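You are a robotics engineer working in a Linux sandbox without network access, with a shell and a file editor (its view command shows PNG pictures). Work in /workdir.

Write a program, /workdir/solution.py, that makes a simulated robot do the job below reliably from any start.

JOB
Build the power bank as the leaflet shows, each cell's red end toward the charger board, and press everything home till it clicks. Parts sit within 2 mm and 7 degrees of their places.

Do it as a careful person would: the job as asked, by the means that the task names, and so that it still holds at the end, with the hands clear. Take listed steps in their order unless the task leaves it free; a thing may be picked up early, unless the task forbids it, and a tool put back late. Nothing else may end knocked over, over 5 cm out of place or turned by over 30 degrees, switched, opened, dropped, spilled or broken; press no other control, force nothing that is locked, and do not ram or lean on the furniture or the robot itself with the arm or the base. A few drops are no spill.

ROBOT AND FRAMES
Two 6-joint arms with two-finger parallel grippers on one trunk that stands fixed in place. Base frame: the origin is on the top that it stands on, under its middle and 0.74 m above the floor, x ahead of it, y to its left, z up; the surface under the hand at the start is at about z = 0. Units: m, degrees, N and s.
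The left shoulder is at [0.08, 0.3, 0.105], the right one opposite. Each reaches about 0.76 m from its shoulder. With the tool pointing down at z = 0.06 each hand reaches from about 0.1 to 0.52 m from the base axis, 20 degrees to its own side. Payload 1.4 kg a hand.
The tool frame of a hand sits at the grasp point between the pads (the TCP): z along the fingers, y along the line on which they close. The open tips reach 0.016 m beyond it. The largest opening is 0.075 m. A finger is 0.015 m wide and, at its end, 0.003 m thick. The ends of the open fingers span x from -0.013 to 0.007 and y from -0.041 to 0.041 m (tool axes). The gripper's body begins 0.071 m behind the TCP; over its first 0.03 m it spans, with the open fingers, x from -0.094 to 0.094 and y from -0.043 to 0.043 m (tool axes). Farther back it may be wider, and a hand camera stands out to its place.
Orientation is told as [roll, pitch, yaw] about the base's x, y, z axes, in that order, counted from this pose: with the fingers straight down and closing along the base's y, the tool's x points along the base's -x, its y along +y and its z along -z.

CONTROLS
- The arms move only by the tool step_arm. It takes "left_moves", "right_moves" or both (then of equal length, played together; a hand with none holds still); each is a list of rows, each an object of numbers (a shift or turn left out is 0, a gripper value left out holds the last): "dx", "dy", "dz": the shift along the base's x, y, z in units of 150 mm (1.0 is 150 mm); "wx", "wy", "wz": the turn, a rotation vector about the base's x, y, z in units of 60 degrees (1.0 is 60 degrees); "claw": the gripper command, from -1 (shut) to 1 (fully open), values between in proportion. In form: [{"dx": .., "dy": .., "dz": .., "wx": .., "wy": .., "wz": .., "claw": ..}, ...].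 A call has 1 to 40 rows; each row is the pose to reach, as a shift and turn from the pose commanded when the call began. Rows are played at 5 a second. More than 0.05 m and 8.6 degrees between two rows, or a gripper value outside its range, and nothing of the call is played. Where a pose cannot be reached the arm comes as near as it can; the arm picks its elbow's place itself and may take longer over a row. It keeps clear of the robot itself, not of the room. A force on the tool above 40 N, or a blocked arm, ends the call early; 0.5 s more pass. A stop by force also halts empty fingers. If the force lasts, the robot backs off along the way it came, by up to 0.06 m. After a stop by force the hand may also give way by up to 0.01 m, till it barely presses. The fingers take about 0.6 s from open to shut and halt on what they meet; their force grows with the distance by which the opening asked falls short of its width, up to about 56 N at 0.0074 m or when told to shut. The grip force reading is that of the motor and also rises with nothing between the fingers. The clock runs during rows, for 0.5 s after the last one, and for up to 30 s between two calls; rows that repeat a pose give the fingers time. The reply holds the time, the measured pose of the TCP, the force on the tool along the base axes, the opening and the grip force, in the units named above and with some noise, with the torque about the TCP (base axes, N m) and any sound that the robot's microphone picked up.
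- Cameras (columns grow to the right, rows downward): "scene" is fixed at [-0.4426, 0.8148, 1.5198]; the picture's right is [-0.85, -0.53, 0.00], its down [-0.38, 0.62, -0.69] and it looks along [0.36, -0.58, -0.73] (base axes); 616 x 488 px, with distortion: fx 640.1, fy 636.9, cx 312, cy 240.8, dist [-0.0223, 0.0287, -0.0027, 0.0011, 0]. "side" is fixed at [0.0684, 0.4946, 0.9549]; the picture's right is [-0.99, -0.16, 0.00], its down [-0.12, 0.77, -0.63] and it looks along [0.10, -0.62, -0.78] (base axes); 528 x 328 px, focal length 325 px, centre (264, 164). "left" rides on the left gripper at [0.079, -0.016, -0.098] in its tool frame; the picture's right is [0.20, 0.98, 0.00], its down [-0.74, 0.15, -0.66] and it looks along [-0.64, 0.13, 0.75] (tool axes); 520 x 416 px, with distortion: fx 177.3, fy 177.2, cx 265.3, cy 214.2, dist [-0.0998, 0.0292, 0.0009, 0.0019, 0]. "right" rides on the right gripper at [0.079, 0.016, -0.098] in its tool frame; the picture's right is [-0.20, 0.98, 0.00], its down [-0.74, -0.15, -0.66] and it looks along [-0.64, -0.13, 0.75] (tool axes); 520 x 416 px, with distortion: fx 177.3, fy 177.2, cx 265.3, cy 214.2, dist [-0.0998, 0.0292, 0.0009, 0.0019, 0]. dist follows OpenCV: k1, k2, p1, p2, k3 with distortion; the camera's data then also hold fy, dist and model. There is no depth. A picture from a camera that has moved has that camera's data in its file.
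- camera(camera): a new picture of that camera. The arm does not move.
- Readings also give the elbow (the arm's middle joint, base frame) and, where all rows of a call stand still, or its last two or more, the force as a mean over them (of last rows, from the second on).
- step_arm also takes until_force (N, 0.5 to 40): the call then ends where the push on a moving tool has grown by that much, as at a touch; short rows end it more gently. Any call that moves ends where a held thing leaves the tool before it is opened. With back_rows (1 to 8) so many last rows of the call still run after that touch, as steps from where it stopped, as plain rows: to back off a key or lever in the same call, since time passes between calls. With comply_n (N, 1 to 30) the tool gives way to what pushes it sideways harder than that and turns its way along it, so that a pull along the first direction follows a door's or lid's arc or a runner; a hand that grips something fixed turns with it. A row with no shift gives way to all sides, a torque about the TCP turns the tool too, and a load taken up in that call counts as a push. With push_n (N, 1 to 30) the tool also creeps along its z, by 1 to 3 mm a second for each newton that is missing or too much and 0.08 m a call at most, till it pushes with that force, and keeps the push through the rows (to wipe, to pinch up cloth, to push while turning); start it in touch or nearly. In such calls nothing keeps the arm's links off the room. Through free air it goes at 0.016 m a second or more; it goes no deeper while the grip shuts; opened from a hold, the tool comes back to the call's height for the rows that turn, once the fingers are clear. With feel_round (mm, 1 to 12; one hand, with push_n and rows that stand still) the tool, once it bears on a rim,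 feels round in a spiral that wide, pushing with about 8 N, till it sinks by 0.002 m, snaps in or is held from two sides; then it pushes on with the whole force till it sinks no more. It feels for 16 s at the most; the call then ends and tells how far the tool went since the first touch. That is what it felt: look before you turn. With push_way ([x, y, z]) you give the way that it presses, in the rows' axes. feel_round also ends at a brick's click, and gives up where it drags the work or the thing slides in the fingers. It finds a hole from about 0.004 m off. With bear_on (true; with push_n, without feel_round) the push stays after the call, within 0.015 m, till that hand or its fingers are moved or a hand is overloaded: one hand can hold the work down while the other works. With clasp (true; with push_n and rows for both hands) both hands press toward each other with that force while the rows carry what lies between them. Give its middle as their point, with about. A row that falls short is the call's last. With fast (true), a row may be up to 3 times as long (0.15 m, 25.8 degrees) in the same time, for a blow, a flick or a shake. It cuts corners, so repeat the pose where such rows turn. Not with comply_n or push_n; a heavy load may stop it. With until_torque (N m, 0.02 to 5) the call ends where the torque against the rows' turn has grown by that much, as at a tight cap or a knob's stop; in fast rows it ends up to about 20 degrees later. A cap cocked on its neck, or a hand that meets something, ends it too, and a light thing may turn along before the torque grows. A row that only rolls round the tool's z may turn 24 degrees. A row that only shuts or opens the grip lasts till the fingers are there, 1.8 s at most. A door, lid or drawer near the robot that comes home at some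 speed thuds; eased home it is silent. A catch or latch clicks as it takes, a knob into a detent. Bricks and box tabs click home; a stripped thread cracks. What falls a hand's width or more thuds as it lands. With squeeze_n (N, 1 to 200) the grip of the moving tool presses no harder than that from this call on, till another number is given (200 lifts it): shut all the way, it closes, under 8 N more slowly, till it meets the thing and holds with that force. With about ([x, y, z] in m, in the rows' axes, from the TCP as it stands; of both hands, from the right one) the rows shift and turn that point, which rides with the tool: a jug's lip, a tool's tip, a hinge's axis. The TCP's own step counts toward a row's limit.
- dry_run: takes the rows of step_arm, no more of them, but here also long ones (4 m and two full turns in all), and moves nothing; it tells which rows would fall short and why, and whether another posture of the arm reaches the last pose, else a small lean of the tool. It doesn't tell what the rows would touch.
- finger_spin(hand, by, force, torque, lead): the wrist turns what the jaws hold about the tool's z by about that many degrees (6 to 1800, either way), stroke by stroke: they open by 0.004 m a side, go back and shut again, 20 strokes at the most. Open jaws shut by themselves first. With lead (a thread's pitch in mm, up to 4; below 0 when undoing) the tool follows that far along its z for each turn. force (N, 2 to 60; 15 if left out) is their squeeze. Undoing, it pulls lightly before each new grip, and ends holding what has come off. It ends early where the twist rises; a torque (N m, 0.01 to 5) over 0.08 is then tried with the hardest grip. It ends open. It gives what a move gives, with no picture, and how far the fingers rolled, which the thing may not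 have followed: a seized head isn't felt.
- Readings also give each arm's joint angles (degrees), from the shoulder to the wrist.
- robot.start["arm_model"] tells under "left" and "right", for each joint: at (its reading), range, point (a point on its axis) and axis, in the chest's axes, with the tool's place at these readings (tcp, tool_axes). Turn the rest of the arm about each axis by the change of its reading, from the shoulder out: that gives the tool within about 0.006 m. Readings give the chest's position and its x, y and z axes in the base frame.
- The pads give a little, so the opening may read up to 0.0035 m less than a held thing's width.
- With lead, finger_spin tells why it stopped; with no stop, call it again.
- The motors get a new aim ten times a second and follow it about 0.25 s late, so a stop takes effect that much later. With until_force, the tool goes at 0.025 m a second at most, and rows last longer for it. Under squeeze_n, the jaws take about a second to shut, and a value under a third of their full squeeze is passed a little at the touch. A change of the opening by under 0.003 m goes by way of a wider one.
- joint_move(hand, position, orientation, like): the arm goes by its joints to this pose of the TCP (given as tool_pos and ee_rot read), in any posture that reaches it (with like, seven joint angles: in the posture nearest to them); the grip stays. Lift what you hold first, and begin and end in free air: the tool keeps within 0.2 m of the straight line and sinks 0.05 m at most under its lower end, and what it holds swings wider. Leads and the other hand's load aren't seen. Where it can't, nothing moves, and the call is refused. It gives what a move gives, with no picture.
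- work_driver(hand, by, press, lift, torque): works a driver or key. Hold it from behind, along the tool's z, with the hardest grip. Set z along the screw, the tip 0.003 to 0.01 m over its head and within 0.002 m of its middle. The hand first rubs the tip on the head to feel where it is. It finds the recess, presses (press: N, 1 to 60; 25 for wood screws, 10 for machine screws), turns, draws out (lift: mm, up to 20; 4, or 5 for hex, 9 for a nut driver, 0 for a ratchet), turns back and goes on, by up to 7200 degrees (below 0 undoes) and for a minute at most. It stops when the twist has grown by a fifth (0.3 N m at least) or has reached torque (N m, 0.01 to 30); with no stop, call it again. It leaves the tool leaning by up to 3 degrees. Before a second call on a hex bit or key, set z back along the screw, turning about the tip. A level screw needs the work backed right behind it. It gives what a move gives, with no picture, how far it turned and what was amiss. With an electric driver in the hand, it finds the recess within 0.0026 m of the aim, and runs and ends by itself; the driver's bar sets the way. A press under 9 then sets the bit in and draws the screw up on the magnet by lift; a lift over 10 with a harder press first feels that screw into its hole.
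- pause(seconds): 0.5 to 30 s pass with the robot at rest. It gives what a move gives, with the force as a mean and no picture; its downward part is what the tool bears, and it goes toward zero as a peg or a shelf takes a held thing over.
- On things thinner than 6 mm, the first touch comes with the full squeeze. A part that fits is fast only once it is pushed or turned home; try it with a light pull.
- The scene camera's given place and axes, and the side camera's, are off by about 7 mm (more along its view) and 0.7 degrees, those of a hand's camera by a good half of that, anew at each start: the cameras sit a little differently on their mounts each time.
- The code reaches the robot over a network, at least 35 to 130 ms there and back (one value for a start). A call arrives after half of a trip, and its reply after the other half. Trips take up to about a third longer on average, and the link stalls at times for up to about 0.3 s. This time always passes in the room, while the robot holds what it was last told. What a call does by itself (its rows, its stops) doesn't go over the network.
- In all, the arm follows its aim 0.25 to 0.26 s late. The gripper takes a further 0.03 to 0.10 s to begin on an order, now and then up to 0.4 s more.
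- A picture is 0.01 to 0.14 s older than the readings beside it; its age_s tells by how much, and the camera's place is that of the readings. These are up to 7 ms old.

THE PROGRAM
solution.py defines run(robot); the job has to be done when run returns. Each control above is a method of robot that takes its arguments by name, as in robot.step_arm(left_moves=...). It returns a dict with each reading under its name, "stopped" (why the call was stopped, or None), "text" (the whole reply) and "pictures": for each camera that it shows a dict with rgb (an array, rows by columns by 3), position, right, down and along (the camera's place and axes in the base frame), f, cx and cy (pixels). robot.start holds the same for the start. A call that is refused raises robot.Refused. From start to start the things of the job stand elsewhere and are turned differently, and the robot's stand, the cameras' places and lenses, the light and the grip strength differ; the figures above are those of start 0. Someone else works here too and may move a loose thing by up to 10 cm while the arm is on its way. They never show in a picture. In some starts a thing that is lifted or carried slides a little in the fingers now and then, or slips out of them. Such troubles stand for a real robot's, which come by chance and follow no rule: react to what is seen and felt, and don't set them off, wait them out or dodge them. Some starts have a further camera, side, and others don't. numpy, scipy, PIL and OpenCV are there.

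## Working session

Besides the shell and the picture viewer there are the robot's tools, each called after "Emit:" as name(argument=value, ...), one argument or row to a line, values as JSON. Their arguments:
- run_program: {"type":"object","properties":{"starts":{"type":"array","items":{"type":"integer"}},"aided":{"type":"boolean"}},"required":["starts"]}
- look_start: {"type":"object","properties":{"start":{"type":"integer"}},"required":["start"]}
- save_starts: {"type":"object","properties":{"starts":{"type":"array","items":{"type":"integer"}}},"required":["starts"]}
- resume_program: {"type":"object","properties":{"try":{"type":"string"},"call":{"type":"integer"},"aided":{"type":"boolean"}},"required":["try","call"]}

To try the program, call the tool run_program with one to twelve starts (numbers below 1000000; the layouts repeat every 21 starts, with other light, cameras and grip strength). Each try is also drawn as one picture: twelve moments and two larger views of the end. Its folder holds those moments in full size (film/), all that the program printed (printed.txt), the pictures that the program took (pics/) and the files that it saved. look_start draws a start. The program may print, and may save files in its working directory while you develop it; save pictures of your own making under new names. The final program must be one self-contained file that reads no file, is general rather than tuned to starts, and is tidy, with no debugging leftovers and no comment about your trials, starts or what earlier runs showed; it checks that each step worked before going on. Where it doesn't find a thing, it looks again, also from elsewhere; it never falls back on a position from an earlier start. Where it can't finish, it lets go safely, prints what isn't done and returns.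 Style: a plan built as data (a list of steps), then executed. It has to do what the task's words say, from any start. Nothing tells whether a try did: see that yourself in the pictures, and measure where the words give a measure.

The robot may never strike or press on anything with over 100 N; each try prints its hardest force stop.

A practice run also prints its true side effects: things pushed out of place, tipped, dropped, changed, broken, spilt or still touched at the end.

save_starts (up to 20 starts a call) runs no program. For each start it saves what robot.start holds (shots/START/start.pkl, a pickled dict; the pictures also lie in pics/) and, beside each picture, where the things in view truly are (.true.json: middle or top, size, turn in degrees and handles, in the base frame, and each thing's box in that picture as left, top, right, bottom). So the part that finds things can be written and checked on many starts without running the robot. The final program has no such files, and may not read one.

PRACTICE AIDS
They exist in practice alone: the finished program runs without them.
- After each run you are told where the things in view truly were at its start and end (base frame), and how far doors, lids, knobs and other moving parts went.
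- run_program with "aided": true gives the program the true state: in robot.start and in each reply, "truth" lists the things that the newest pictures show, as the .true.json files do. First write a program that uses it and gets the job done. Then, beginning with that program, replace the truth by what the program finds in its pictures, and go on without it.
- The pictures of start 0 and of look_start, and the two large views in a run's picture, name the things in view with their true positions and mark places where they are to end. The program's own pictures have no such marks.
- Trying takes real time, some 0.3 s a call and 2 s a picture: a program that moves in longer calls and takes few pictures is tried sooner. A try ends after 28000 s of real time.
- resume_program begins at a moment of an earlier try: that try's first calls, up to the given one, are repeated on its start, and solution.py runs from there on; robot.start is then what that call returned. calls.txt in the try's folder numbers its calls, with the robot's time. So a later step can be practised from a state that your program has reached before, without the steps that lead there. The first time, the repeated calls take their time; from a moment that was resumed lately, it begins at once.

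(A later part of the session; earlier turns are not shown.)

```bash
cd /workdir; cat src/a_geom.py src/b_shapes.py
```

```text
"""Builds the power bank with the right arm, guided by its hand camera.

Lengths are in mm and angles in degrees. A pose is a 4 x 4 matrix. The hand's frame is the
tool's, moved out to the middle between the fingertips. A part's frame lies in the middle of
its underside and has the shell's axes once the part is seated; the shell's x runs from the
board to the far end.
"""
import contextlib
import functools
import itertools
from dataclasses import dataclass, field

import cv2
import numpy as np
from scipy import ndimage
from scipy.spatial import ConvexHull
from scipy.spatial.transform import Rotation


class Trouble(Exception):
    """An attempt did not come off; the step may be tried again."""


class Unreachable(Trouble):
    """The arm cannot get to a pose; it has not moved."""


# ---------------------------------------------------------------- poses

def frame(origin=(0, 0, 0), turn=(0, 0, 0)):
    """The pose with this origin and this rotation vector."""
    pose = np.eye(4)
    pose[:3, :3] = cv2.Rodrigues(np.radians(np.array(turn, float)))[0]
    pose[:3, 3] = origin
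    return pose


def from_axes(origin, x, y, z):
    u, _, v = np.linalg.svd(np.array([x, y, z], float).T)
    pose = frame(origin)
    pose[:3, :3] = u @ v
    return pose


def inverse(pose):
    out = np.eye(4)
    out[:3, :3] = pose[:3, :3].T
    out[:3, 3] = -pose[:3, :3].T @ pose[:3, 3]
    return out


def carry(pose, points):
    return np.asarray(points, float) @ pose[:3, :3].T + pose[:3, 3]


def nudged(pose, step):
    """The pose shifted by step[:3] and turned about its own origin by step[3:], in outer axes."""
    out = frame(turn=step[3:]) @ pose
    out[:3, 3] = pose[:3, 3] + step[:3]
    return out


def offset(pose, origin):
    """The step that takes origin to pose; undoes nudged."""
    turn = Rotation.from_matrix(pose[:3, :3] @ origin[:3, :3].T).as_rotvec(degrees=True)
    return np.r_[pose[:3, 3] - origin[:3, 3], turn]


def raised(pose, height):
    return frame((0, 0, height)) @ pose


def levelled(pose, height=0):
    return frame((*pose[:2, 3], height), (0, 0, heading(pose[:3, 0])))


def length(vectors):
    return np.linalg.norm(vectors, axis=-1)


def unit(vectors):
    vectors = np.asarray(vectors, float)
    return vectors / np.maximum(length(vectors), 1e-12)[..., None]


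def heading(vector):
    return np.degrees(np.arctan2(vector[1], vector[0]))


def direction(angle):
    return np.array([np.cos(np.radians(angle)), np.sin(np.radians(angle)), 0])


def wrapped(angle):
    return (angle + 180) % 360 - 180


def angle_between(a, b):
    return np.degrees(np.arccos(np.clip(unit(a) @ unit(b), -1, 1)))


def first(items):
    return items[0]


def either_way(angles):
    return sorted({side * angle for angle in angles for side in (-1, 1)})


def spread(*deviations):
    return np.diag(np.square(deviations, dtype=float))


UP = np.array([0, 0, 1.0])
DOWN = frame(turn=(0, 180, 0))
HALF_TURN = frame(turn=(0, 0, 180))
TIP = frame((0, 0, 16))


# ---------------------------------------------------------------- shapes

# For each colour, the mix of red, green and blue that rises at an edge into it.
TINTS = {
    'white': (1, 0, 0), 'black': (-0.6, -0.8, -0.6), 'green': (-0.8, 1, -0.4),
    'red': (1, -1, 0), 'orange': (0.8, -0.2, -0.6), 'yellow': (0.5, 0.3, -0.8),
    'blue': (-0.7, -0.5, 1.1), 'cyan': (-0.3, 0.4, 0.4), 'gap': (0.7, 0, -1.1),
    'silver': (0.5, 0, 0.5), 'circuit': (-1, 1.2, -0.5), 'peg': (0.5, -1.5, 0), 'plus': (1, -1, 0),
}
COLOURS, TINT_TABLE = list(TINTS), np.array(list(TINTS.values()))


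@dataclass
class Edges:
    """Points on edges, each with the way along the edge, the way into its colour, and that colour."""
    points: np.ndarray
    along: np.ndarray
    inward: np.ndarray
    colours: np.ndarray

    def __getitem__(self, chosen):
        return Edges(*(column[chosen] for column in vars(self).values()))

    def __len__(self):
        return len(self.points)

    @staticmethod
    def joined(pieces):
        return Edges(*(np.concatenate(column) for column in zip(*(vars(p).values() for p in pieces))))


def line(a, b, inward, colour, step=2.0):
    a, b = np.array(a, float), np.array(b, float)
    count = max(1, round(length(b - a) / step))
    points = a + (np.arange(count)[:, None] + 0.5) / count * (b - a)
    return Edges(points, *(np.array([row] * count) for row in (unit(b - a), unit(inward), COLOURS.index(colour))))


def rectangle(x, y, z, colour, step=1.5):
    corners = np.array([(x[0], y[0], z), (x[1], y[0], z), (x[1], y[1], z), (x[0], y[1], z)], float)
    return [line(a + 0.1 * (b - a), b - 0.1 * (b - a), np.cross(UP, b - a), colour, step)
            for a, b in zip(corners, np.roll(corners, -1, 0))]


class Solid:
    """A convex body. Its outline serves to fit poses if it has a colour, or one to stand out against."""

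    def __init__(self, points, colour=None, against=None, step=2.0):
        hull = ConvexHull(np.array(points, float))
        self.corners, self.colour = hull.points[hull.vertices], colour
        self.planes = np.unique(hull.equations.round(5) + 0.0, axis=0)
        self.middle = self.corners.mean(0)
        self.radius = length(self.corners - self.middle).max()
        self.edges = None
        if colour or against:
            touches = np.abs(self.corners @ self.planes[:, :3].T + self.planes[:, 3]) < 0.003
            pieces, faces = [], []
            for i, j in itertools.combinations(range(len(self.corners)), 2):
                normals = self.planes[touches[i] & touches[j], :3]
                if len(normals) == 2:
                    inward = normals.sum(0) * (1 if against else -1)
                    pieces.append(line(self.corners[i], self.corners[j], inward, colour or against, step))
                    faces += [normals] * len(pieces[-1])
            self.edges, self.faces = Edges.joined(pieces), np.array(faces)

    def outline(self, eye):
        facing = np.einsum('nij,nj->ni', self.faces, eye - self.edges.points) > 0
        return self.edges[facing[:, 0] != facing[:, 1]]

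    def distance(self, points):
        return (points @ self.planes[:, :3].T + self.planes[:, 3]).max(-1)

    def crossing(self, eye, points, margin=0.0):
        """How far before each point the ray from the eye enters the body (nan: it does not)."""
        rays = points - eye
        rate = unit(rays) @ self.planes[:, :3].T
        reach = (margin - self.planes[:, 3] - self.planes[:, :3] @ eye) / np.where(rate == 0, 1e-9, rate)
        enter = np.where(rate < 0, reach, 0).max(1)
        leave = np.where(rate >= 0, reach, np.inf).min(1)
        return np.where(leave > enter, length(rays) - enter, np.nan)


def box(x, y, z, colour=None, **options):
    return Solid(list(itertools.product(x, y, z)), colour, **options)


def rod(a, b, radius, colour=None, sides=20, **options):
    a, b = np.array(a, float), np.array(b, float)
    across = np.linalg.svd((b - a)[None])[2][1:]
    ring = np.array([direction(360 * k / sides)[:2] for k in range(sides)]) @ across
    ring *= 2 * radius / (1 + np.cos(np.pi / sides))
    return Solid(np.vstack([a + ring, b + ring]), colour, **options)


def slab(x, y, z, rounding, colour, **options):
    """A plate with rounded corners that reaches x and y to either side."""
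    arc = [rounding * (direction(a)[:2] - 1) + (x, y) for a in (0, 45, 90)]
    return Solid([(u * p[0], v * p[1], h) for p in arc for u in (-1, 1) for v in (-1, 1) for h in z],
                 colour, **options)


class Shape:
    """Solids, with marks: edges on their upper faces, and on the sides that look along x."""

    def __init__(self, solids, marks=(), sides=()):
        self.solids, self.marks, self.sides = solids, list(marks), list(sides)
        self.corners = np.vstack([s.corners for s in solids])
        self.middle = (self.corners.min(0) + self.corners.max(0)) / 2
        self.radius = length(self.corners - self.middle).max()

    def edges(self, eye):
        """The edges that can be seen from the eye, which is given in the shape's frame."""
        pieces = [m[m.points[:, 2] < eye[2]] for m in self.marks]
        pieces += [m[np.sign(m.points[:, 0]) * unit(eye - m.points)[:, 0] > 0.25] for m in self.sides]
        for solid in self.solids:
            if solid.edges is not None:
                outline = solid.outline(eye)
                beside = outline.points - 0.4 * outline.inward
                for other in self.solids:
                    if other is not solid and solid.colour and other.colour == solid.colour:
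                        free = np.isnan(other.crossing(eye, beside))
                        outline, beside = outline[free], beside[free]
                pieces.append(outline)
        edges = Edges.joined(pieces)
        return edges[~self.hides(eye, edges.points, -0.15)]

    def hides(self, eye, points, margin):
        hidden = np.zeros(len(points), bool)
        for solid in self.solids:
            hidden |= solid.crossing(eye, points, margin) > 0
        return hidden

    def distance(self, points):
        return np.min([solid.distance(points) for solid in self.solids], 0)


def finger_points(side, opening):
    """A finger's front and back corners, inside and outside, at its tip, its knee and its root."""
    levels = ((0, 7, -6.9, 0, 2.8), (-26.7, 6.9, -29, 1.3, 7.7), (-51, 7.1, -49.6, 2.5, 17.7))
    return np.array([[(x, side * (opening / 2 + y), z) for x in (front, back) for y in (inner, outer)]
                     for z, front, back, inner, outer in levels])


def finger_edges(opening):
    """The fingers' outline as the hand camera sees it, when nearly shut or fully open."""
    pieces = []
    for side in (-1, 1):
        tip, knee, root = finger_points(side, opening)
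        inner = 2 if side < 0 or opening > 55 else 0
        for a, b, start, end, inward, step in (
                (tip[1], knee[1], 0.15, 0.85, (0, -side, 0), 2), (knee[1], root[1], 0.1, 1, (0, -side, 0), 2),
                (tip[0], tip[1], 0.35, 0.65, (-1, 0, 0), 0.2), (tip[inner], root[inner], 0.1, 0.8, (0, side, 0), 3)):
            pieces.append(line(a + start * (b - a), a + end * (b - a), inward, 'black', step))
    return Edges.joined(pieces)


def finger_skin(side):
    """Points all over a finger of the shut hand, a little longer and thicker than it looks."""
    corners = finger_points(side, 0)
    corners[:, 1::2, 1] += 0.7 * side
    rings = [np.array([np.interp(depth, -corners[:, 0, 2], column) for column in corners.reshape(3, 12).T]).reshape(4, 3)
             for depth in np.r_[0:12:1.5, 12:52:3]]
    return np.vstack([np.linspace(ring[k], ring[k + 2], int(length(ring[k + 2] - ring[k]) / 2.5) + 2)
                      for ring in rings for k in (0, 1)]) + (0, 0, 1.8)


SKIN = {side: finger_skin(side) for side in (-1, 1)}
FINGERS = {side: Shape([Solid(finger_points(side, 0)[k:k + 2].reshape(-1, 3)) for k in (0, 1)])
           for side in (-1, 1)}
GRIPPER = Shape([box((-70, 8), (-62, 62), (-130, -51))])


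PLUS_SIGNS = np.array([(x, y, 3.9) for x in (-47, 23.2) for y in (-22.05, 0, 22.05)])


def shell_shape():
    solids = [box((-89, 89), (-34, 34), (0, 3.9)),
              box((-60.5, -58.5), (-32, 32), (0, 15.8))]
    marks = []
    for s in (-1, 1):
        solids += [box((-53, 81), (9.9 * s, 12.1 * s), (0, 10.7)), box((-89, 89), (32 * s, 34 * s), (0, 24)),
                   box((87 * s, 89 * s), (-34, 34), (0, 24))]
        for edge, inward in ((0, -s), (2, s)):
            marks.append(line((s * (89 - edge), -29, 24), (s * (89 - edge), 29, 24), (inward, 0, 0), 'white'))
            marks += [line((a, s * (34 - edge), 24), (b, s * (34 - edge), 24), (0, inward, 0), 'white', 2.5)
                      for a, b in ((-84, -31), (-11, 39), (59, 84))]
        marks.append(line((s - 59.5, -28, 15.8), (s - 59.5, 28, 15.8), (-s, 0, 0), 'white', 3.5))
        for middle, arm in itertools.product(PLUS_SIGNS, map(direction, range(0, 360, 90))):
            side = s * np.cross(UP, arm)
            marks.append(line(middle + 1.5 * arm + 0.6 * side, middle + 2.5 * arm + 0.6 * side, -side, 'plus'))
    return Shape(solids, marks)


def board_shape():
    sockets = [((-11.3, 2.1), (14.45, 27.3)), ((-11.3, 2.1), (-27.3, -14.45))]
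    solids = [box((-11.6, 11.6), (-30, 30), (0, 1.6), 'circuit'),
              rod((5.35, -11.35, 1.6), (5.35, -11.35, 8), 1.6, 'peg', 8, step=1.2)]
    solids += [box(x, y, (1.6, 7.3)) for x, y in sockets]
    for s in (-1, 1):
        solids += [box((7.35 * s, 8.3 * s), (-6.8, 12.8), (1.6, 3.1), 'peg'),
                   box((-7.8, 7.8), (3 + 9.3 * s, 3 + 10.3 * s), (1.6, 3.1), 'peg')]
    return Shape(solids, [edge for x, y in sockets for edge in rectangle(x, y, 7.3, 'silver', 2.5)])


def display_shape():
    bars = [rectangle((-4.55, 4.55), (y - 1.15, y + 1.15), 15.2, 'cyan') for y in (-5.45, -1.82, 1.82, 5.45)]
    return Shape([box((-7, 7), (-9, 9), (0, 15.2), 'black', step=1.2)], sum(bars, []))


def strip_shape(colour):
    brows = [line((1.5 * s, -30, 17), (1.5 * s, 30, 17), UP, colour, 3) for s in (-1, 1) if colour != 'black']
    return Shape([box((-1.5, 1.5), (-31, 31), (0, 17), colour)], sides=brows)


def black_faces():
    """The black strip's dark faces with their light contacts; the rest of it is as grey as its tray."""
    marks = []
    for x, s in itertools.product((-1.5, 1.5), (-1, 1)):
        marks += [line((x, s, 17), (x, 30 * s, 17), -UP, 'black', 3), line((x, 13 * s, 0), (x, 30 * s, 0), UP, 'black', 3),
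                  line((x, 31 * s, 2), (x, 31 * s, 15), (0, -s, 0), 'black', 2.5)]
        marks += [line((x, 6 * s, 8.7 + 1.6 * up), (x, 16 * s, 8.7 + 1.6 * up), up * UP, 'black', 2.5) for up in (-1, 1)]
        for y, angles in ((0, (45, 75)), (22.1, (0, 30, 60, 90, 120, 140))):
            for angle in either_way(angles):
                out = np.roll(direction(angle), 1) * (1, s, 1)
                point, along = np.array((1.2 * x, y * s, 8.7)) + 5 * out, np.cross(out, (1, 0, 0))
                marks.append(line(point - along, point + along, out, 'black'))
    return Shape([box((-1.5, 1.5), (-31, 31), (0, 17))], sides=marks)


def strap_shape():
    wedges = [Solid([(x, y + w * s, z) for x in (-7, 7) for s in (-1, 1) for w, z in ((1.5, 0), (4.7, 4.4))], 'orange')
              for y in (-11, 11)]
    return Shape([box((-7, 7), (-34, 34), (4.4, 6), 'orange')] + wedges)


def lid_shape():
    return Shape([slab(89, 34, (3, 5.4), 4.3, 'blue', step=3), box((-86.5, 86.5), (-31.5, 31.5), (1, 3))],
                 rectangle((-81.5, -65.7), (-6.8, 12.4), 5.4, 'gap'))


SHAPES = {
    'shell': shell_shape(), 'board': board_shape(), 'display': display_shape(),
    'strap': strap_shape(), 'lid': lid_shape(),
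    'cap': Shape([rod((0, 0, 0), (0, 0, 15), 4, 'blue')]),
    'cell': Shape([rod((-22.5, 0, 0), (32.6, 0, 0), 8.9, 'green'), rod((-31.7, 0, 0), (-22.5, 0, 0), 9, 'red')]),
    'red strip': strip_shape('red'), 'yellow strip': strip_shape('yellow'), 'black strip': strip_shape('black'),
}
LOOKS = {**SHAPES, 'black strip': black_faces()}
```

```bash
cd /workdir; cat src/c_vision.py src/d_arm.py
```

```text
# ---------------------------------------------------------------- pictures

# For each colour, its first and last hue, its least and most saturation, and its least value.
HUES = {
    'red': (-15, 16, 0.42, 1, 0.15), 'orange': (16, 36, 0.45, 1, 0.2), 'yellow': (36, 62, 0.45, 1, 0.2),
    'green': (105, 170, 0.38, 1, 0.1), 'circuit': (95, 175, 0.13, 1, 0.1), 'cyan': (172, 210, 0.22, 1, 0.33),
    'blue': (206, 240, 0.28, 1, 0.15), 'table': (90, 168, 0.09, 0.33, 0.25),
}


class Lens:
    def __init__(self, picture):
        self.focal = np.array([picture['f'], picture.get('fy', picture['f'])])
        self.centre = np.array([picture['cx'], picture['cy']]) - 0.5
        self.bend = picture.get('dist', (0, 0, 0, 0, 0))
        self.size = np.array(picture['rgb'].shape[1::-1])

    def bent(self, flat):
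        k1, k2, p1, p2, k3 = self.bend
        x, y = flat[..., 0], flat[..., 1]
        r = x * x + y * y
        gain = 1 + r * (k1 + r * (k2 + r * k3))
        return np.stack([x * gain + 2 * p1 * x * y + p2 * (r + 2 * x * x),
                         y * gain + 2 * p2 * x * y + p1 * (r + 2 * y * y)], -1)

    def pixels(self, points):
        return self.bent(points[..., :2] / np.maximum(points[..., 2:], 1)) * self.focal + self.centre

    def rays(self, pixels):
        flat = wanted = (np.asarray(pixels, float) - self.centre) / self.focal
        for _ in range(20):
            flat = flat + 0.6 * (wanted - self.bent(flat))
        return np.concatenate([flat, np.ones_like(flat[..., :1])], -1)

    def holds(self, pixels, border=4):
        return ((pixels > border) & (pixels < self.size - 1 - border)).all(-1)


def sample(image, pixels, way=cv2.INTER_CUBIC):
    flat = np.clip(pixels.reshape(-1, 2), -9, 9999).astype(np.float32)
    rows = np.vstack([flat, np.zeros((512 - len(flat) % 512, 2), np.float32)]).reshape(-1, 512, 2)
    values = cv2.remap(image, rows, None, way, borderMode=cv2.BORDER_REPLICATE)
    return values.reshape(-1, *image.shape[2:])[:len(flat)].reshape(pixels.shape[:-1] + image.shape[2:])


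@dataclass
class Fit:
    """A pose found in a picture, with the share of the edges in view that bear it out."""
    pose: np.ndarray
    doubt: np.ndarray
    support: float = 0.0
    seen: float = 0.0


def blended(a, b):
    """The pose that best agrees with two fits."""
    gain = a.doubt @ np.linalg.inv(a.doubt + b.doubt)
    return Fit(nudged(a.pose, gain @ offset(b.pose, a.pose)), a.doubt - gain @ a.doubt, b.support, b.seen)


class View:
    """A picture of the hand camera, with the hand's pose and opening when it was taken."""

    def __init__(self, rgb, lens, joints, hand, mount, opening):
        self.rgb, self.lens, self.joints, self.opening = rgb, lens, joints, opening
        self.hand, self.mount = hand, mount

    @property
    def camera(self):
        return self.hand @ self.mount

    def mask(self, colour):
        hue, saturation, value = hsv_of(self)
        if colour in ('white', 'silver'):
            return (value > 0.36) & (saturation < 0.2) & ((np.abs(hue - 190) > 110) | (saturation < 0.06))
        if colour == 'black':
            return (value < 0.3) & (saturation < 0.3)
        if colour == 'shade':
            return (value < 0.62 * cv2.morphologyEx(value, cv2.MORPH_CLOSE, np.ones((17, 17)))) & (value < 0.25)
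        low, high, palest, fullest, darkest = HUES[colour]
        return ((hue - low) % 360 < high - low) & (saturation > palest) & (saturation <= fullest) & (value > darkest)

    def shows(self, colour, points):
        """1 for the points that show the colour, 0 for those that do not, nan for those out of sight."""
        shown = sample(self.mask(colour).astype(np.uint8), self.pixels(points), cv2.INTER_NEAREST)
        return np.where(self.in_sight(points), shown, np.nan)

    def patches(self, colour, height):
        """The patches of a colour as rectangles on a level: middle, length, width and heading."""
        mask = cv2.morphologyEx(self.mask(colour).astype(np.uint8), cv2.MORPH_CLOSE, np.ones((3, 3), np.uint8))
        for contour in cv2.findContours(mask, cv2.RETR_EXTERNAL, cv2.CHAIN_APPROX_NONE)[0]:
            if cv2.contourArea(contour) >= 6:
                points = self.on_level(contour[::len(contour) // 40 + 1, 0], height)
                if length(points - self.camera[:3, 3]).max() < 520:
                    middle, (a, b), angle = cv2.minAreaRect(points[:, :2].astype(np.float32))
                    yield np.r_[middle, height], max(a, b), min(a, b), angle + 90 * (b > a)

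    def tint_at(self, points, colour):
        return sample(self.rgb, self.pixels(points)) @ TINTS[colour]

    def pixels(self, points):
        return self.lens.pixels(carry(inverse(self.camera), points))

    def on_level(self, pixels, height):
        """Where the rays through these pixels meet the level plane at that height."""
        rays, eye = self.lens.rays(pixels) @ self.camera[:3, :3].T, self.camera[:3, 3]
        return eye + rays * ((height - eye[2]) / np.minimum(rays[..., 2], -1e-3))[..., None]

    def in_sight(self, points, others=()):
        """Which points are in the picture and hidden neither by the hand nor by the other shapes."""
        eye, clear = self.camera[:3, 3], self.lens.holds(self.pixels(points))
        hand = [(FINGERS[s], self.hand @ frame((0, s * self.opening / 2, 0))) for s in (-1, 1)]
        for shape, pose in hand + [(GRIPPER, self.hand)] + list(others):
            middle = carry(pose, shape.middle) - eye
            near = clear & (length(np.cross(unit(points - eye), middle)) < shape.radius + 2)
            if near.any():
                back = inverse(pose)
                clear[near] = ~shape.hides(carry(back, eye), carry(back, points[near]), 0.7)
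        return clear

    def edges(self, shape, pose, others=()):
        """The shape's edges in sight, and which share of those that face the camera they are."""
        edges = shape.edges(carry(inverse(pose), self.camera[:3, 3]))
        clear = self.in_sight(carry(pose, edges.points), others)
        return edges[clear], clear.sum() / max(len(edges), 1)

    def traced(self, edges, pose):
        """The edges' pixels, and there the ways along them and into their colour."""
        lay = inverse(self.camera) @ pose
        pixels, ahead, inside = (self.lens.pixels(carry(lay, edges.points + 0.05 * way))
                                 for way in (0, edges.along, edges.inward))
        along = unit(ahead - pixels)
        across = along[:, ::-1] * (1, -1)
        return pixels, along, across * np.sign((across * (inside - pixels)).sum(1))[:, None]

    def misses(self, edges, pose, reach):
        """How many pixels off the picture shows each edge, how surely, and how a step would move it."""
        pixels, along, across = self.traced(edges, pose)
        steps = np.arange(-reach - 1, reach + 1.1, 0.5)
        grid = (pixels[:, None, None] + steps[:, None, None] * across[:, None, None] +
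                np.array([-0.8, 0, 0.8])[:, None] * along[:, None, None])
        profile = np.einsum('nstc,nc->ns', sample(self.rgb, grid), TINT_TABLE[edges.colours]) / 3
        rise, steps = profile[:, 2:] - profile[:, :-2], steps[2:-2]
        before, here, after = rise[:, :-2], rise[:, 1:-1], rise[:, 2:]
        merit = np.where((here >= before) & (here > after), np.minimum(here, 30), 0)
        best = np.arange(len(edges)), (merit * np.exp(-0.8 * (steps / reach) ** 2)).argmax(1)
        vertex = (before - after)[best] / np.minimum((before - 2 * here + after)[best], -1e-6)
        points, back = carry(pose, edges.points), inverse(self.camera)
        moves = np.stack([((self.lens.pixels(carry(back, points + 0.01 * axis)) - pixels) * across).sum(1)
                          for axis in np.eye(3)], 1) / 0.01
        turns = np.radians(np.cross(points - pose[:3, 3], moves))
        return (steps[best[1]] + np.clip(vertex, -2, 2) / 4, np.clip(merit[best] / 8 - 0.3, 0, 1),
                np.hstack([moves, turns]), edges.colours)

    def fit(self, shape, guess, doubt, others=(), start=None, reach=4):
        """The shape's pose in this picture; doubt is the covariance of the guess."""
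        pose = guess if start is None else start
        for turn, reach in enumerate((reach, reach, (reach + 2) // 2, 2, 2, 2)):
            if turn % 2 == 0:
                edges, seen = self.edges(shape, pose, others)
            if len(edges) < 8:
                return Fit(guess, doubt)
            step, cover, agree = settle_edges([self.misses(edges, pose, reach)], offset(guess, pose), doubt, reach)
            pose = nudged(pose, step)
        return Fit(pose, cover, agree, seen)

    def loosened(self, fit, slack):
        """The fit with more doubt: the slack, and its distance, which a single picture tells poorly."""
        ray = np.r_[fit.pose[:3, 3] - self.camera[:3, 3], 0, 0, 0] / 30
        return Fit(fit.pose, fit.doubt + slack + np.outer(ray, ray), fit.support, fit.seen)

    def likeness(self, shape, pose, others=()):
        """The least share, over the shape's colours, of its edges that have their colour inside them."""
        edges, _ = self.edges(shape, pose, others)
        if len(edges) < 8:
            return 0
        pixels, _, across = self.traced(edges, pose)
        shares = [1]
        for index in np.unique(edges.colours):
            mine = edges.colours == index
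            if COLOURS[index] in (*HUES, 'black') and mine.sum() >= 6:
                mask = self.mask(COLOURS[index]).astype(np.uint8)
                inside = [sample(mask, pixels[mine] + k * across[mine], cv2.INTER_NEAREST) for k in (1, 2, 3)]
                shares.append(np.max(inside, 0).mean())
        return min(shares)

    def search(self, shape, poses, span, others=(), keep=3, step=1.5):
        """Those of the poses, each shifted on its level by up to span, that suit the picture best."""
        found = []
        for pose in poses:
            edges, seen = self.edges(shape, pose, others)
            if len(edges) < 8:
                continue
            edges = edges[::len(edges) // 70 + 1]
            pixels, _, across = self.traced(edges, pose)
            points = carry(pose, edges.points)
            rates = np.array([self.pixels(points + axis) - pixels for axis in np.eye(3)[:2]])
            axes = [np.linspace(-span, span, 2 * int(min(span * np.median(length(r)) / step, 24)) + 3) for r in rates]
            shifts = np.stack(np.meshgrid(*axes), -1).reshape(-1, 2)
            spots = np.rint(pixels + np.tensordot(shifts, rates, 1)).astype(int)
            u, v = np.clip(spots, 0, self.lens.size - 1).transpose(2, 0, 1)
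            mix = (across[:, :, None] * TINT_TABLE[edges.colours][:, None]).reshape(-1, 6).astype(np.float32)
            rise = np.einsum('snc,nc->sn', slopes_of(self)[v, u], mix)
            merit = np.clip(rise / 7, -0.3, 1).mean(1) * min(1, 0.5 + seen)
            found.append((merit.max(), frame((*shifts[merit.argmax()], 0)) @ pose))
        return [pose for _, pose in sorted(found, key=lambda f: -f[0])[:keep]]


@functools.lru_cache(4)
def hsv_of(view):
    return cv2.split(cv2.cvtColor(cv2.GaussianBlur(view.rgb, (0, 0), 0.6) / 255, cv2.COLOR_RGB2HSV))


@functools.lru_cache(2)
def slopes_of(view):
    soft = cv2.GaussianBlur(view.rgb, (0, 0), 1.0)
    return np.dstack([cv2.Sobel(soft, cv2.CV_32F, *way) / 8 for way in ((1, 0), (0, 1))])


def settle_edges(measures, pull, doubt, reach):
    """The step that best meets the measured edges and the guess, its covariance, and the share met."""
    miss, sure, slope, colours = (np.concatenate(column) for column in zip(*measures))
    blurs = colours[:, None] == np.unique(colours)
    slope, pull = np.c_[slope, blurs], np.r_[pull, np.zeros(blurs.shape[1])]
    prior = np.eye(len(pull)) / 0.3 ** 2
    prior[:6, :6] = np.linalg.inv(doubt)
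    worth = min(1, 40 / len(miss)) / 0.3 ** 2
    step = np.zeros(len(pull))
    for width in reach * np.array([1, 0.6, 0.4, 0.3]):
        weight = worth * sure / (1 + ((miss - slope @ step) / width) ** 2) ** 2
        cover = np.linalg.inv(slope.T @ (slope * weight[:, None]) + prior)
        step = cover @ (slope.T @ (weight * miss) + prior @ pull)
    agree = (np.abs(miss - slope @ step) < 0.8) & (sure > 0.3)
    return step[:6], cover[:6, :6], agree.mean()


def find_mount(views, given):
    """The camera's true pose in the hand's frame, from the outline of the fingers in the views."""
    alike = [View(v.rgb, v.lens, v.joints, np.eye(4), given, v.opening) for v in views]
    edges = [finger_edges(v.opening) for v in views]
    open_views = [v for v in alike if v.opening > 70]
    bright = cv2.GaussianBlur(np.percentile([v.rgb.mean(2) for v in open_views], 80, 0).astype(np.float32), (0, 0), 1)
    outline = finger_edges(75)

    def contrast(shift):
        pixels, _, across = open_views[0].traced(outline, frame(shift))
        return np.minimum(sample(bright, pixels - 1.5 * across) - sample(bright, pixels + 1.5 * across), 50).mean()

    pose = frame(max(itertools.product(range(-12, 13, 2), range(-10, 11, 2), range(-12, 13, 4)), key=contrast))
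    for reach in (5, 4, 3, 2, 2, 2):
        measures = [v.misses(e, pose, reach) for v, e in zip(alike, edges)]
        step, _, _ = settle_edges(measures, offset(np.eye(4), pose), spread(5, 5, 5, 0.3, 0.3, 0.3), reach)
        pose = nudged(pose, step)
    return inverse(pose) @ given


# ---------------------------------------------------------------- the arm

JOINTS = [0, 1, 3, 4, 5, 6]
STIFFNESS = np.array([85, 85, 85, 10, 10, 10]) * np.pi / 180 * 1000
DRAG = np.array([0.3, 0.42, 0.55, 0.45, 0.4, 0.35])
SHIVER = np.array([1.3, 1.7, -1.7, 1.3, -1.3, 1.3])


def shivering(joints, size=1.0):
    """A dying shiver about the joint angles, which frees the joints from their friction."""
    return [joints + SHIVER * share * (-1) ** k for k, share in enumerate(np.linspace(size, 0, round(12 * size)))]


class Chain:
    """The arm's kinematics, with errors: offsets of the joints, the stand's height and lean, the sag."""

    # Joint offsets, their sag under the hand's weight, the stand's height and lean, the hand's mounting.
    USUAL = np.array([0, 0, 0, 0, 0, 0.16, 0.03, 0.95, 1.3, 0, 0, -0.77, -1.4, 0, 0, 0.1, 0])
    DOUBTS = np.array([3, 3, 3, 3, 3, 0.03, 0.05, 0.25, 0.3, 1.5, 0.2, 0.2, 0.6, 0.8, 0.7, 0.2, 0.2])

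    def __init__(self, start):
        model, chest = start['arm_model']['right'], np.array(start['chest position'])
        self.zero, self.limits = np.array(model['at'])[JOINTS], np.array(model['range'])[JOINTS]
        self.points = 1000 * (np.array(model['point'])[JOINTS] + chest)
        self.axes = unit(np.array(model['axis'])[JOINTS])
        self.rest = from_axes(1000 * (model['tcp'] + chest), *model['tool_axes']) @ TIP
        self.foot = self.points[0] * (1, 1, 0)
        self.set_errors(np.zeros(len(self.DOUBTS)))

    def set_errors(self, errors):
        self.errors = errors
        self.offsets, self.sag = np.r_[0, errors[:5]], np.r_[0, errors[5:9], 0]
        self.stand = frame((0, 0, errors[9]), (*errors[10:12], 0))
        self.hand = self.rest @ frame(errors[12:15], (*errors[15:17], 0))

    def stiff_links(self, angles):
        pose, points, axes = self.stand, [], []
        for point, axis, angle in zip(self.points, self.axes, np.radians(angles)):
            points.append(pose[:3, :3] @ point + pose[:3, 3])
            axes.append(pose[:3, :3] @ axis)
            turn = np.eye(4)
            turn[:3, :3] = cv2.Rodrigues(axis * angle)[0]
            turn[:3, 3] = point - turn[:3, :3] @ point
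            pose = pose @ turn
        return pose @ self.hand, np.array(points), np.array(axes)

    def links(self, joints):
        """The hand's pose, and a point on each joint's axis and that axis."""
        angles = joints + self.offsets - self.zero
        pose, points, axes = self.stiff_links(angles)
        if not self.sag.any():
            return pose, points, axes
        levers = carry(pose, (-40, 0, -110)) - points
        return self.stiff_links(angles + self.sag * (levers[:, 0] * axes[:, 1] - levers[:, 1] * axes[:, 0]) / 100)

    def pose(self, joints):
        return self.links(joints)[0]

    def rates(self, joints):
        """The hand's pose, and the step that it makes for a degree of each joint."""
        pose, points, axes = self.links(joints)
        return pose, np.vstack([np.radians(np.cross(axes, pose[:3, 3] - points)).T, axes.T])

    def solve(self, pose, joints=None):
        """The joint angles for a pose of the hand, or None."""
        if joints is None:
            wrist = carry(pose, (-45, 0, -150)) - self.foot
            swing = heading(wrist)
            joints = np.array([swing, 15, 95, 60, 90, wrapped(swing - heading(np.cross(pose[:3, 1], UP)))])
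        for _ in range(20):
            now, rates = self.rates(joints)
            error = offset(pose, now)
            if np.abs(error).max() < 1e-3:
                return joints
            change = np.linalg.solve(rates.T @ rates + 1e-5 * np.eye(6), rates.T @ error)
            joints = joints + change * min(1, 30 / np.abs(change).max())
        return None

    def calibrate(self, sights):
        """Fits the errors to sights of one thing at rest: pairs of a view and the thing's fit there."""
        held = [inverse(view.hand) @ fit.pose for view, fit in sights]
        weights = [np.linalg.cholesky(np.linalg.inv(fit.doubt + spread(0.5, 0.5, 0.5, 0.2, 0.2, 0.2))).T
                   for _, fit in sights]

        def thing(guess):
            return frame((guess[0], guess[1], 0), (0, 0, guess[2]))

        def misfit(guess):
            self.set_errors(guess[3:])
            return np.concatenate([weight @ offset(self.pose(view.joints) @ lay, thing(guess))
                                   for (view, _), lay, weight in zip(sights, held, weights)])

        start = sights[0][1].pose
        guess = np.r_[start[:2, 3], heading(start[:3, 0]), self.errors]
        prior = np.diag(np.r_[0, 0, 0, self.DOUBTS ** -2.0])
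        for width in (1000, 1000, 10, 4, 3):
            gaps = misfit(guess)
            slopes = np.array([misfit(guess + 0.05 * step) - gaps for step in np.eye(len(guess))]) / 0.05
            trust = np.repeat(1 / (1 + (length(gaps.reshape(-1, 6)) / width) ** 2), 6)
            guess = guess - np.linalg.solve(slopes * trust @ slopes.T + prior,
                                            slopes * trust @ gaps + prior @ (guess - np.r_[0, 0, 0, self.USUAL]))
        return thing(guess), length(misfit(guess).reshape(-1, 6))

    def slack(self, joints):
        return np.minimum(joints - self.limits[:, 0], self.limits[:, 1] - joints).min()


class Arm:
    """The right arm. Its soft joints are steered one by one, allowing for their friction."""

    def __init__(self, robot):
        self.robot = robot
        self.clicks = 0
        self.told, self.chain = Chain(robot.start), Chain(robot.start)
        self.chain.set_errors(Chain.USUAL)
        self.read(robot.start)
        self.aim, self.goal = self.reading, self.joints

    def read(self, reply):
        """Takes in a reply; a pop, with which a part comes loose again, undoes a click."""
        turn = Rotation.from_euler('xyz', reply['right_ee_rot'], degrees=True).as_rotvec(degrees=True)
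        self.reading = frame(1000 * np.array(reply['right_tool_pos']), turn) @ DOWN
        rough = np.array(reply['right_joint angles'])[JOINTS]
        joints = self.told.solve(self.reading @ TIP, rough)
        self.joints = rough if joints is None else joints
        self.opening = 1000 * reply['right_width']
        self.force = np.array(reply.get('right_mean force', reply['right_force']))
        self.listen(reply)

    def listen(self, reply):
        heard = ' '.join(line for line in reply['text'].splitlines() if line.startswith('heard'))
        self.clicks += heard.count('snap') + heard.count('click') - heard.count('pop')

    @property
    def pose(self):
        return self.chain.pose(self.joints)

    def solve(self, pose):
        joints = self.chain.solve(pose, self.goal)
        if joints is None:
            raise Trouble('a pose is out of reach')
        return joints

    def tool(self, joints):
        """The tool's pose, as the robot reckons it, at these joint angles."""
        return self.told.pose(np.clip(joints, *(self.told.limits + (0.3, -0.3)).T)) @ inverse(TIP)

    def rows(self, poses, opening=None):
        """The poses as rows; their turns run on past 180 degrees."""
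        claw = {} if opening is None else {'claw': float(np.clip(opening / 37.5 - 1, -1, 1))}
        steps = [np.zeros(6)] + [offset(pose, self.aim) for pose in poses]
        for last, step in zip(steps, steps[1:]):
            if length(step[3:] - last[3:]) > 180:
                step[3:] -= 360 * unit(step[3:])
        return [dict(zip(('dx', 'dy', 'dz', 'wx', 'wy', 'wz'), (step / np.repeat((150, 60), 3)).tolist()), **claw)
                for step in steps[1:]]

    def allows(self, path, opening=None):
        """Whether the robot itself finds the path, and a shiver at its end, in reach and clear of its body."""
        path = path[::-(len(path) // 36 + 1)][::-1] + [path[-1] + SHIVER, path[-1] - SHIVER]
        reply = self.robot.dry_run(right_moves=self.rows(map(self.tool, path), opening))
        self.listen(reply)
        return 'fall short' not in reply['text']

    def play(self, path, opening=None, **options):
        """Sends the joint angles of the path as rows."""
        poses, last = [], self.aim
        for pose in map(self.tool, path):
            step = offset(pose, last)
            count = int(max(length(step[:3]) / 45, length(step[3:]) / 8)) + 1
            poses += [nudged(last, step * (k + 1) / count) for k in range(count)]
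            last = pose
        self.goal = path[-1]
        while poses:
            count = next((k for k, pose in enumerate(poses[:40]) if length(offset(pose, self.aim)[3:]) > 165), 40)
            some, poses = poses[:count], poses[count:]
            reply = self.robot.step_arm(right_moves=self.rows(some, opening), **options)
            self.read(reply)
            if reply['stopped'] or 'out of reach' in reply['text']:
                self.aim, self.goal = self.reading, self.joints
                raise Trouble(reply['stopped'] or 'a pose is out of reach')
            self.aim = some[-1]

    def glide(self, pose, opening=None, pace=8, shake=0):
        """Goes straight to the pose, leading each joint by its friction, and shivers there if told to."""
        start = self.chain.pose(self.goal)
        step = offset(pose, start)
        count = int(max(length(step[:3]) / pace, length(step[3:]) / 5)) + 1
        path = [self.solve(nudged(start, step * k / count)) for k in range(count + 1)]
        led = [b + DRAG * np.clip((b - a) / (0.1 / count), -1, 1) for a, b in zip(path, path[1:])]
        self.play(led + (shivering(path[-1], shake) if shake else led[-1:] * 3 + path[-1:]), opening)

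    def settle(self, pose, opening=None, within=0.6, tries=2):
        """Brings the fingertips to a pose in free air. What the arm stays off shows where its aim truly lies."""
        for _ in range(tries):
            if length(offset(pose, self.chain.pose(self.goal))) > 3:
                self.glide(pose, opening, shake=1)
            else:
                self.play(shivering(self.solve(pose)), opening)
            error = offset(self.reading, self.aim)
            if length(self.force) < 3.5:
                self.aim = nudged(self.aim, error * np.clip(length(error[:3]) / 4, 0.3, 0.9))
            if length(error[:2]) < within and abs(error[2]) < 2 * within:
                break

    def push(self, pose, force):
        """Aims so far under the pose that the fingertips press down there with about that force (N)."""
        joints = self.solve(pose)
        bent = joints - force * np.degrees(self.chain.rates(joints)[1][2]) / STIFFNESS
        self.play([(self.goal + bent) / 2, bent, bent])

    def grip(self, opening, squeeze=None):
        """Moves the fingers alone."""
        self.play([self.goal] * 4, opening, **({'squeeze_n': squeeze} if squeeze else {}))
```

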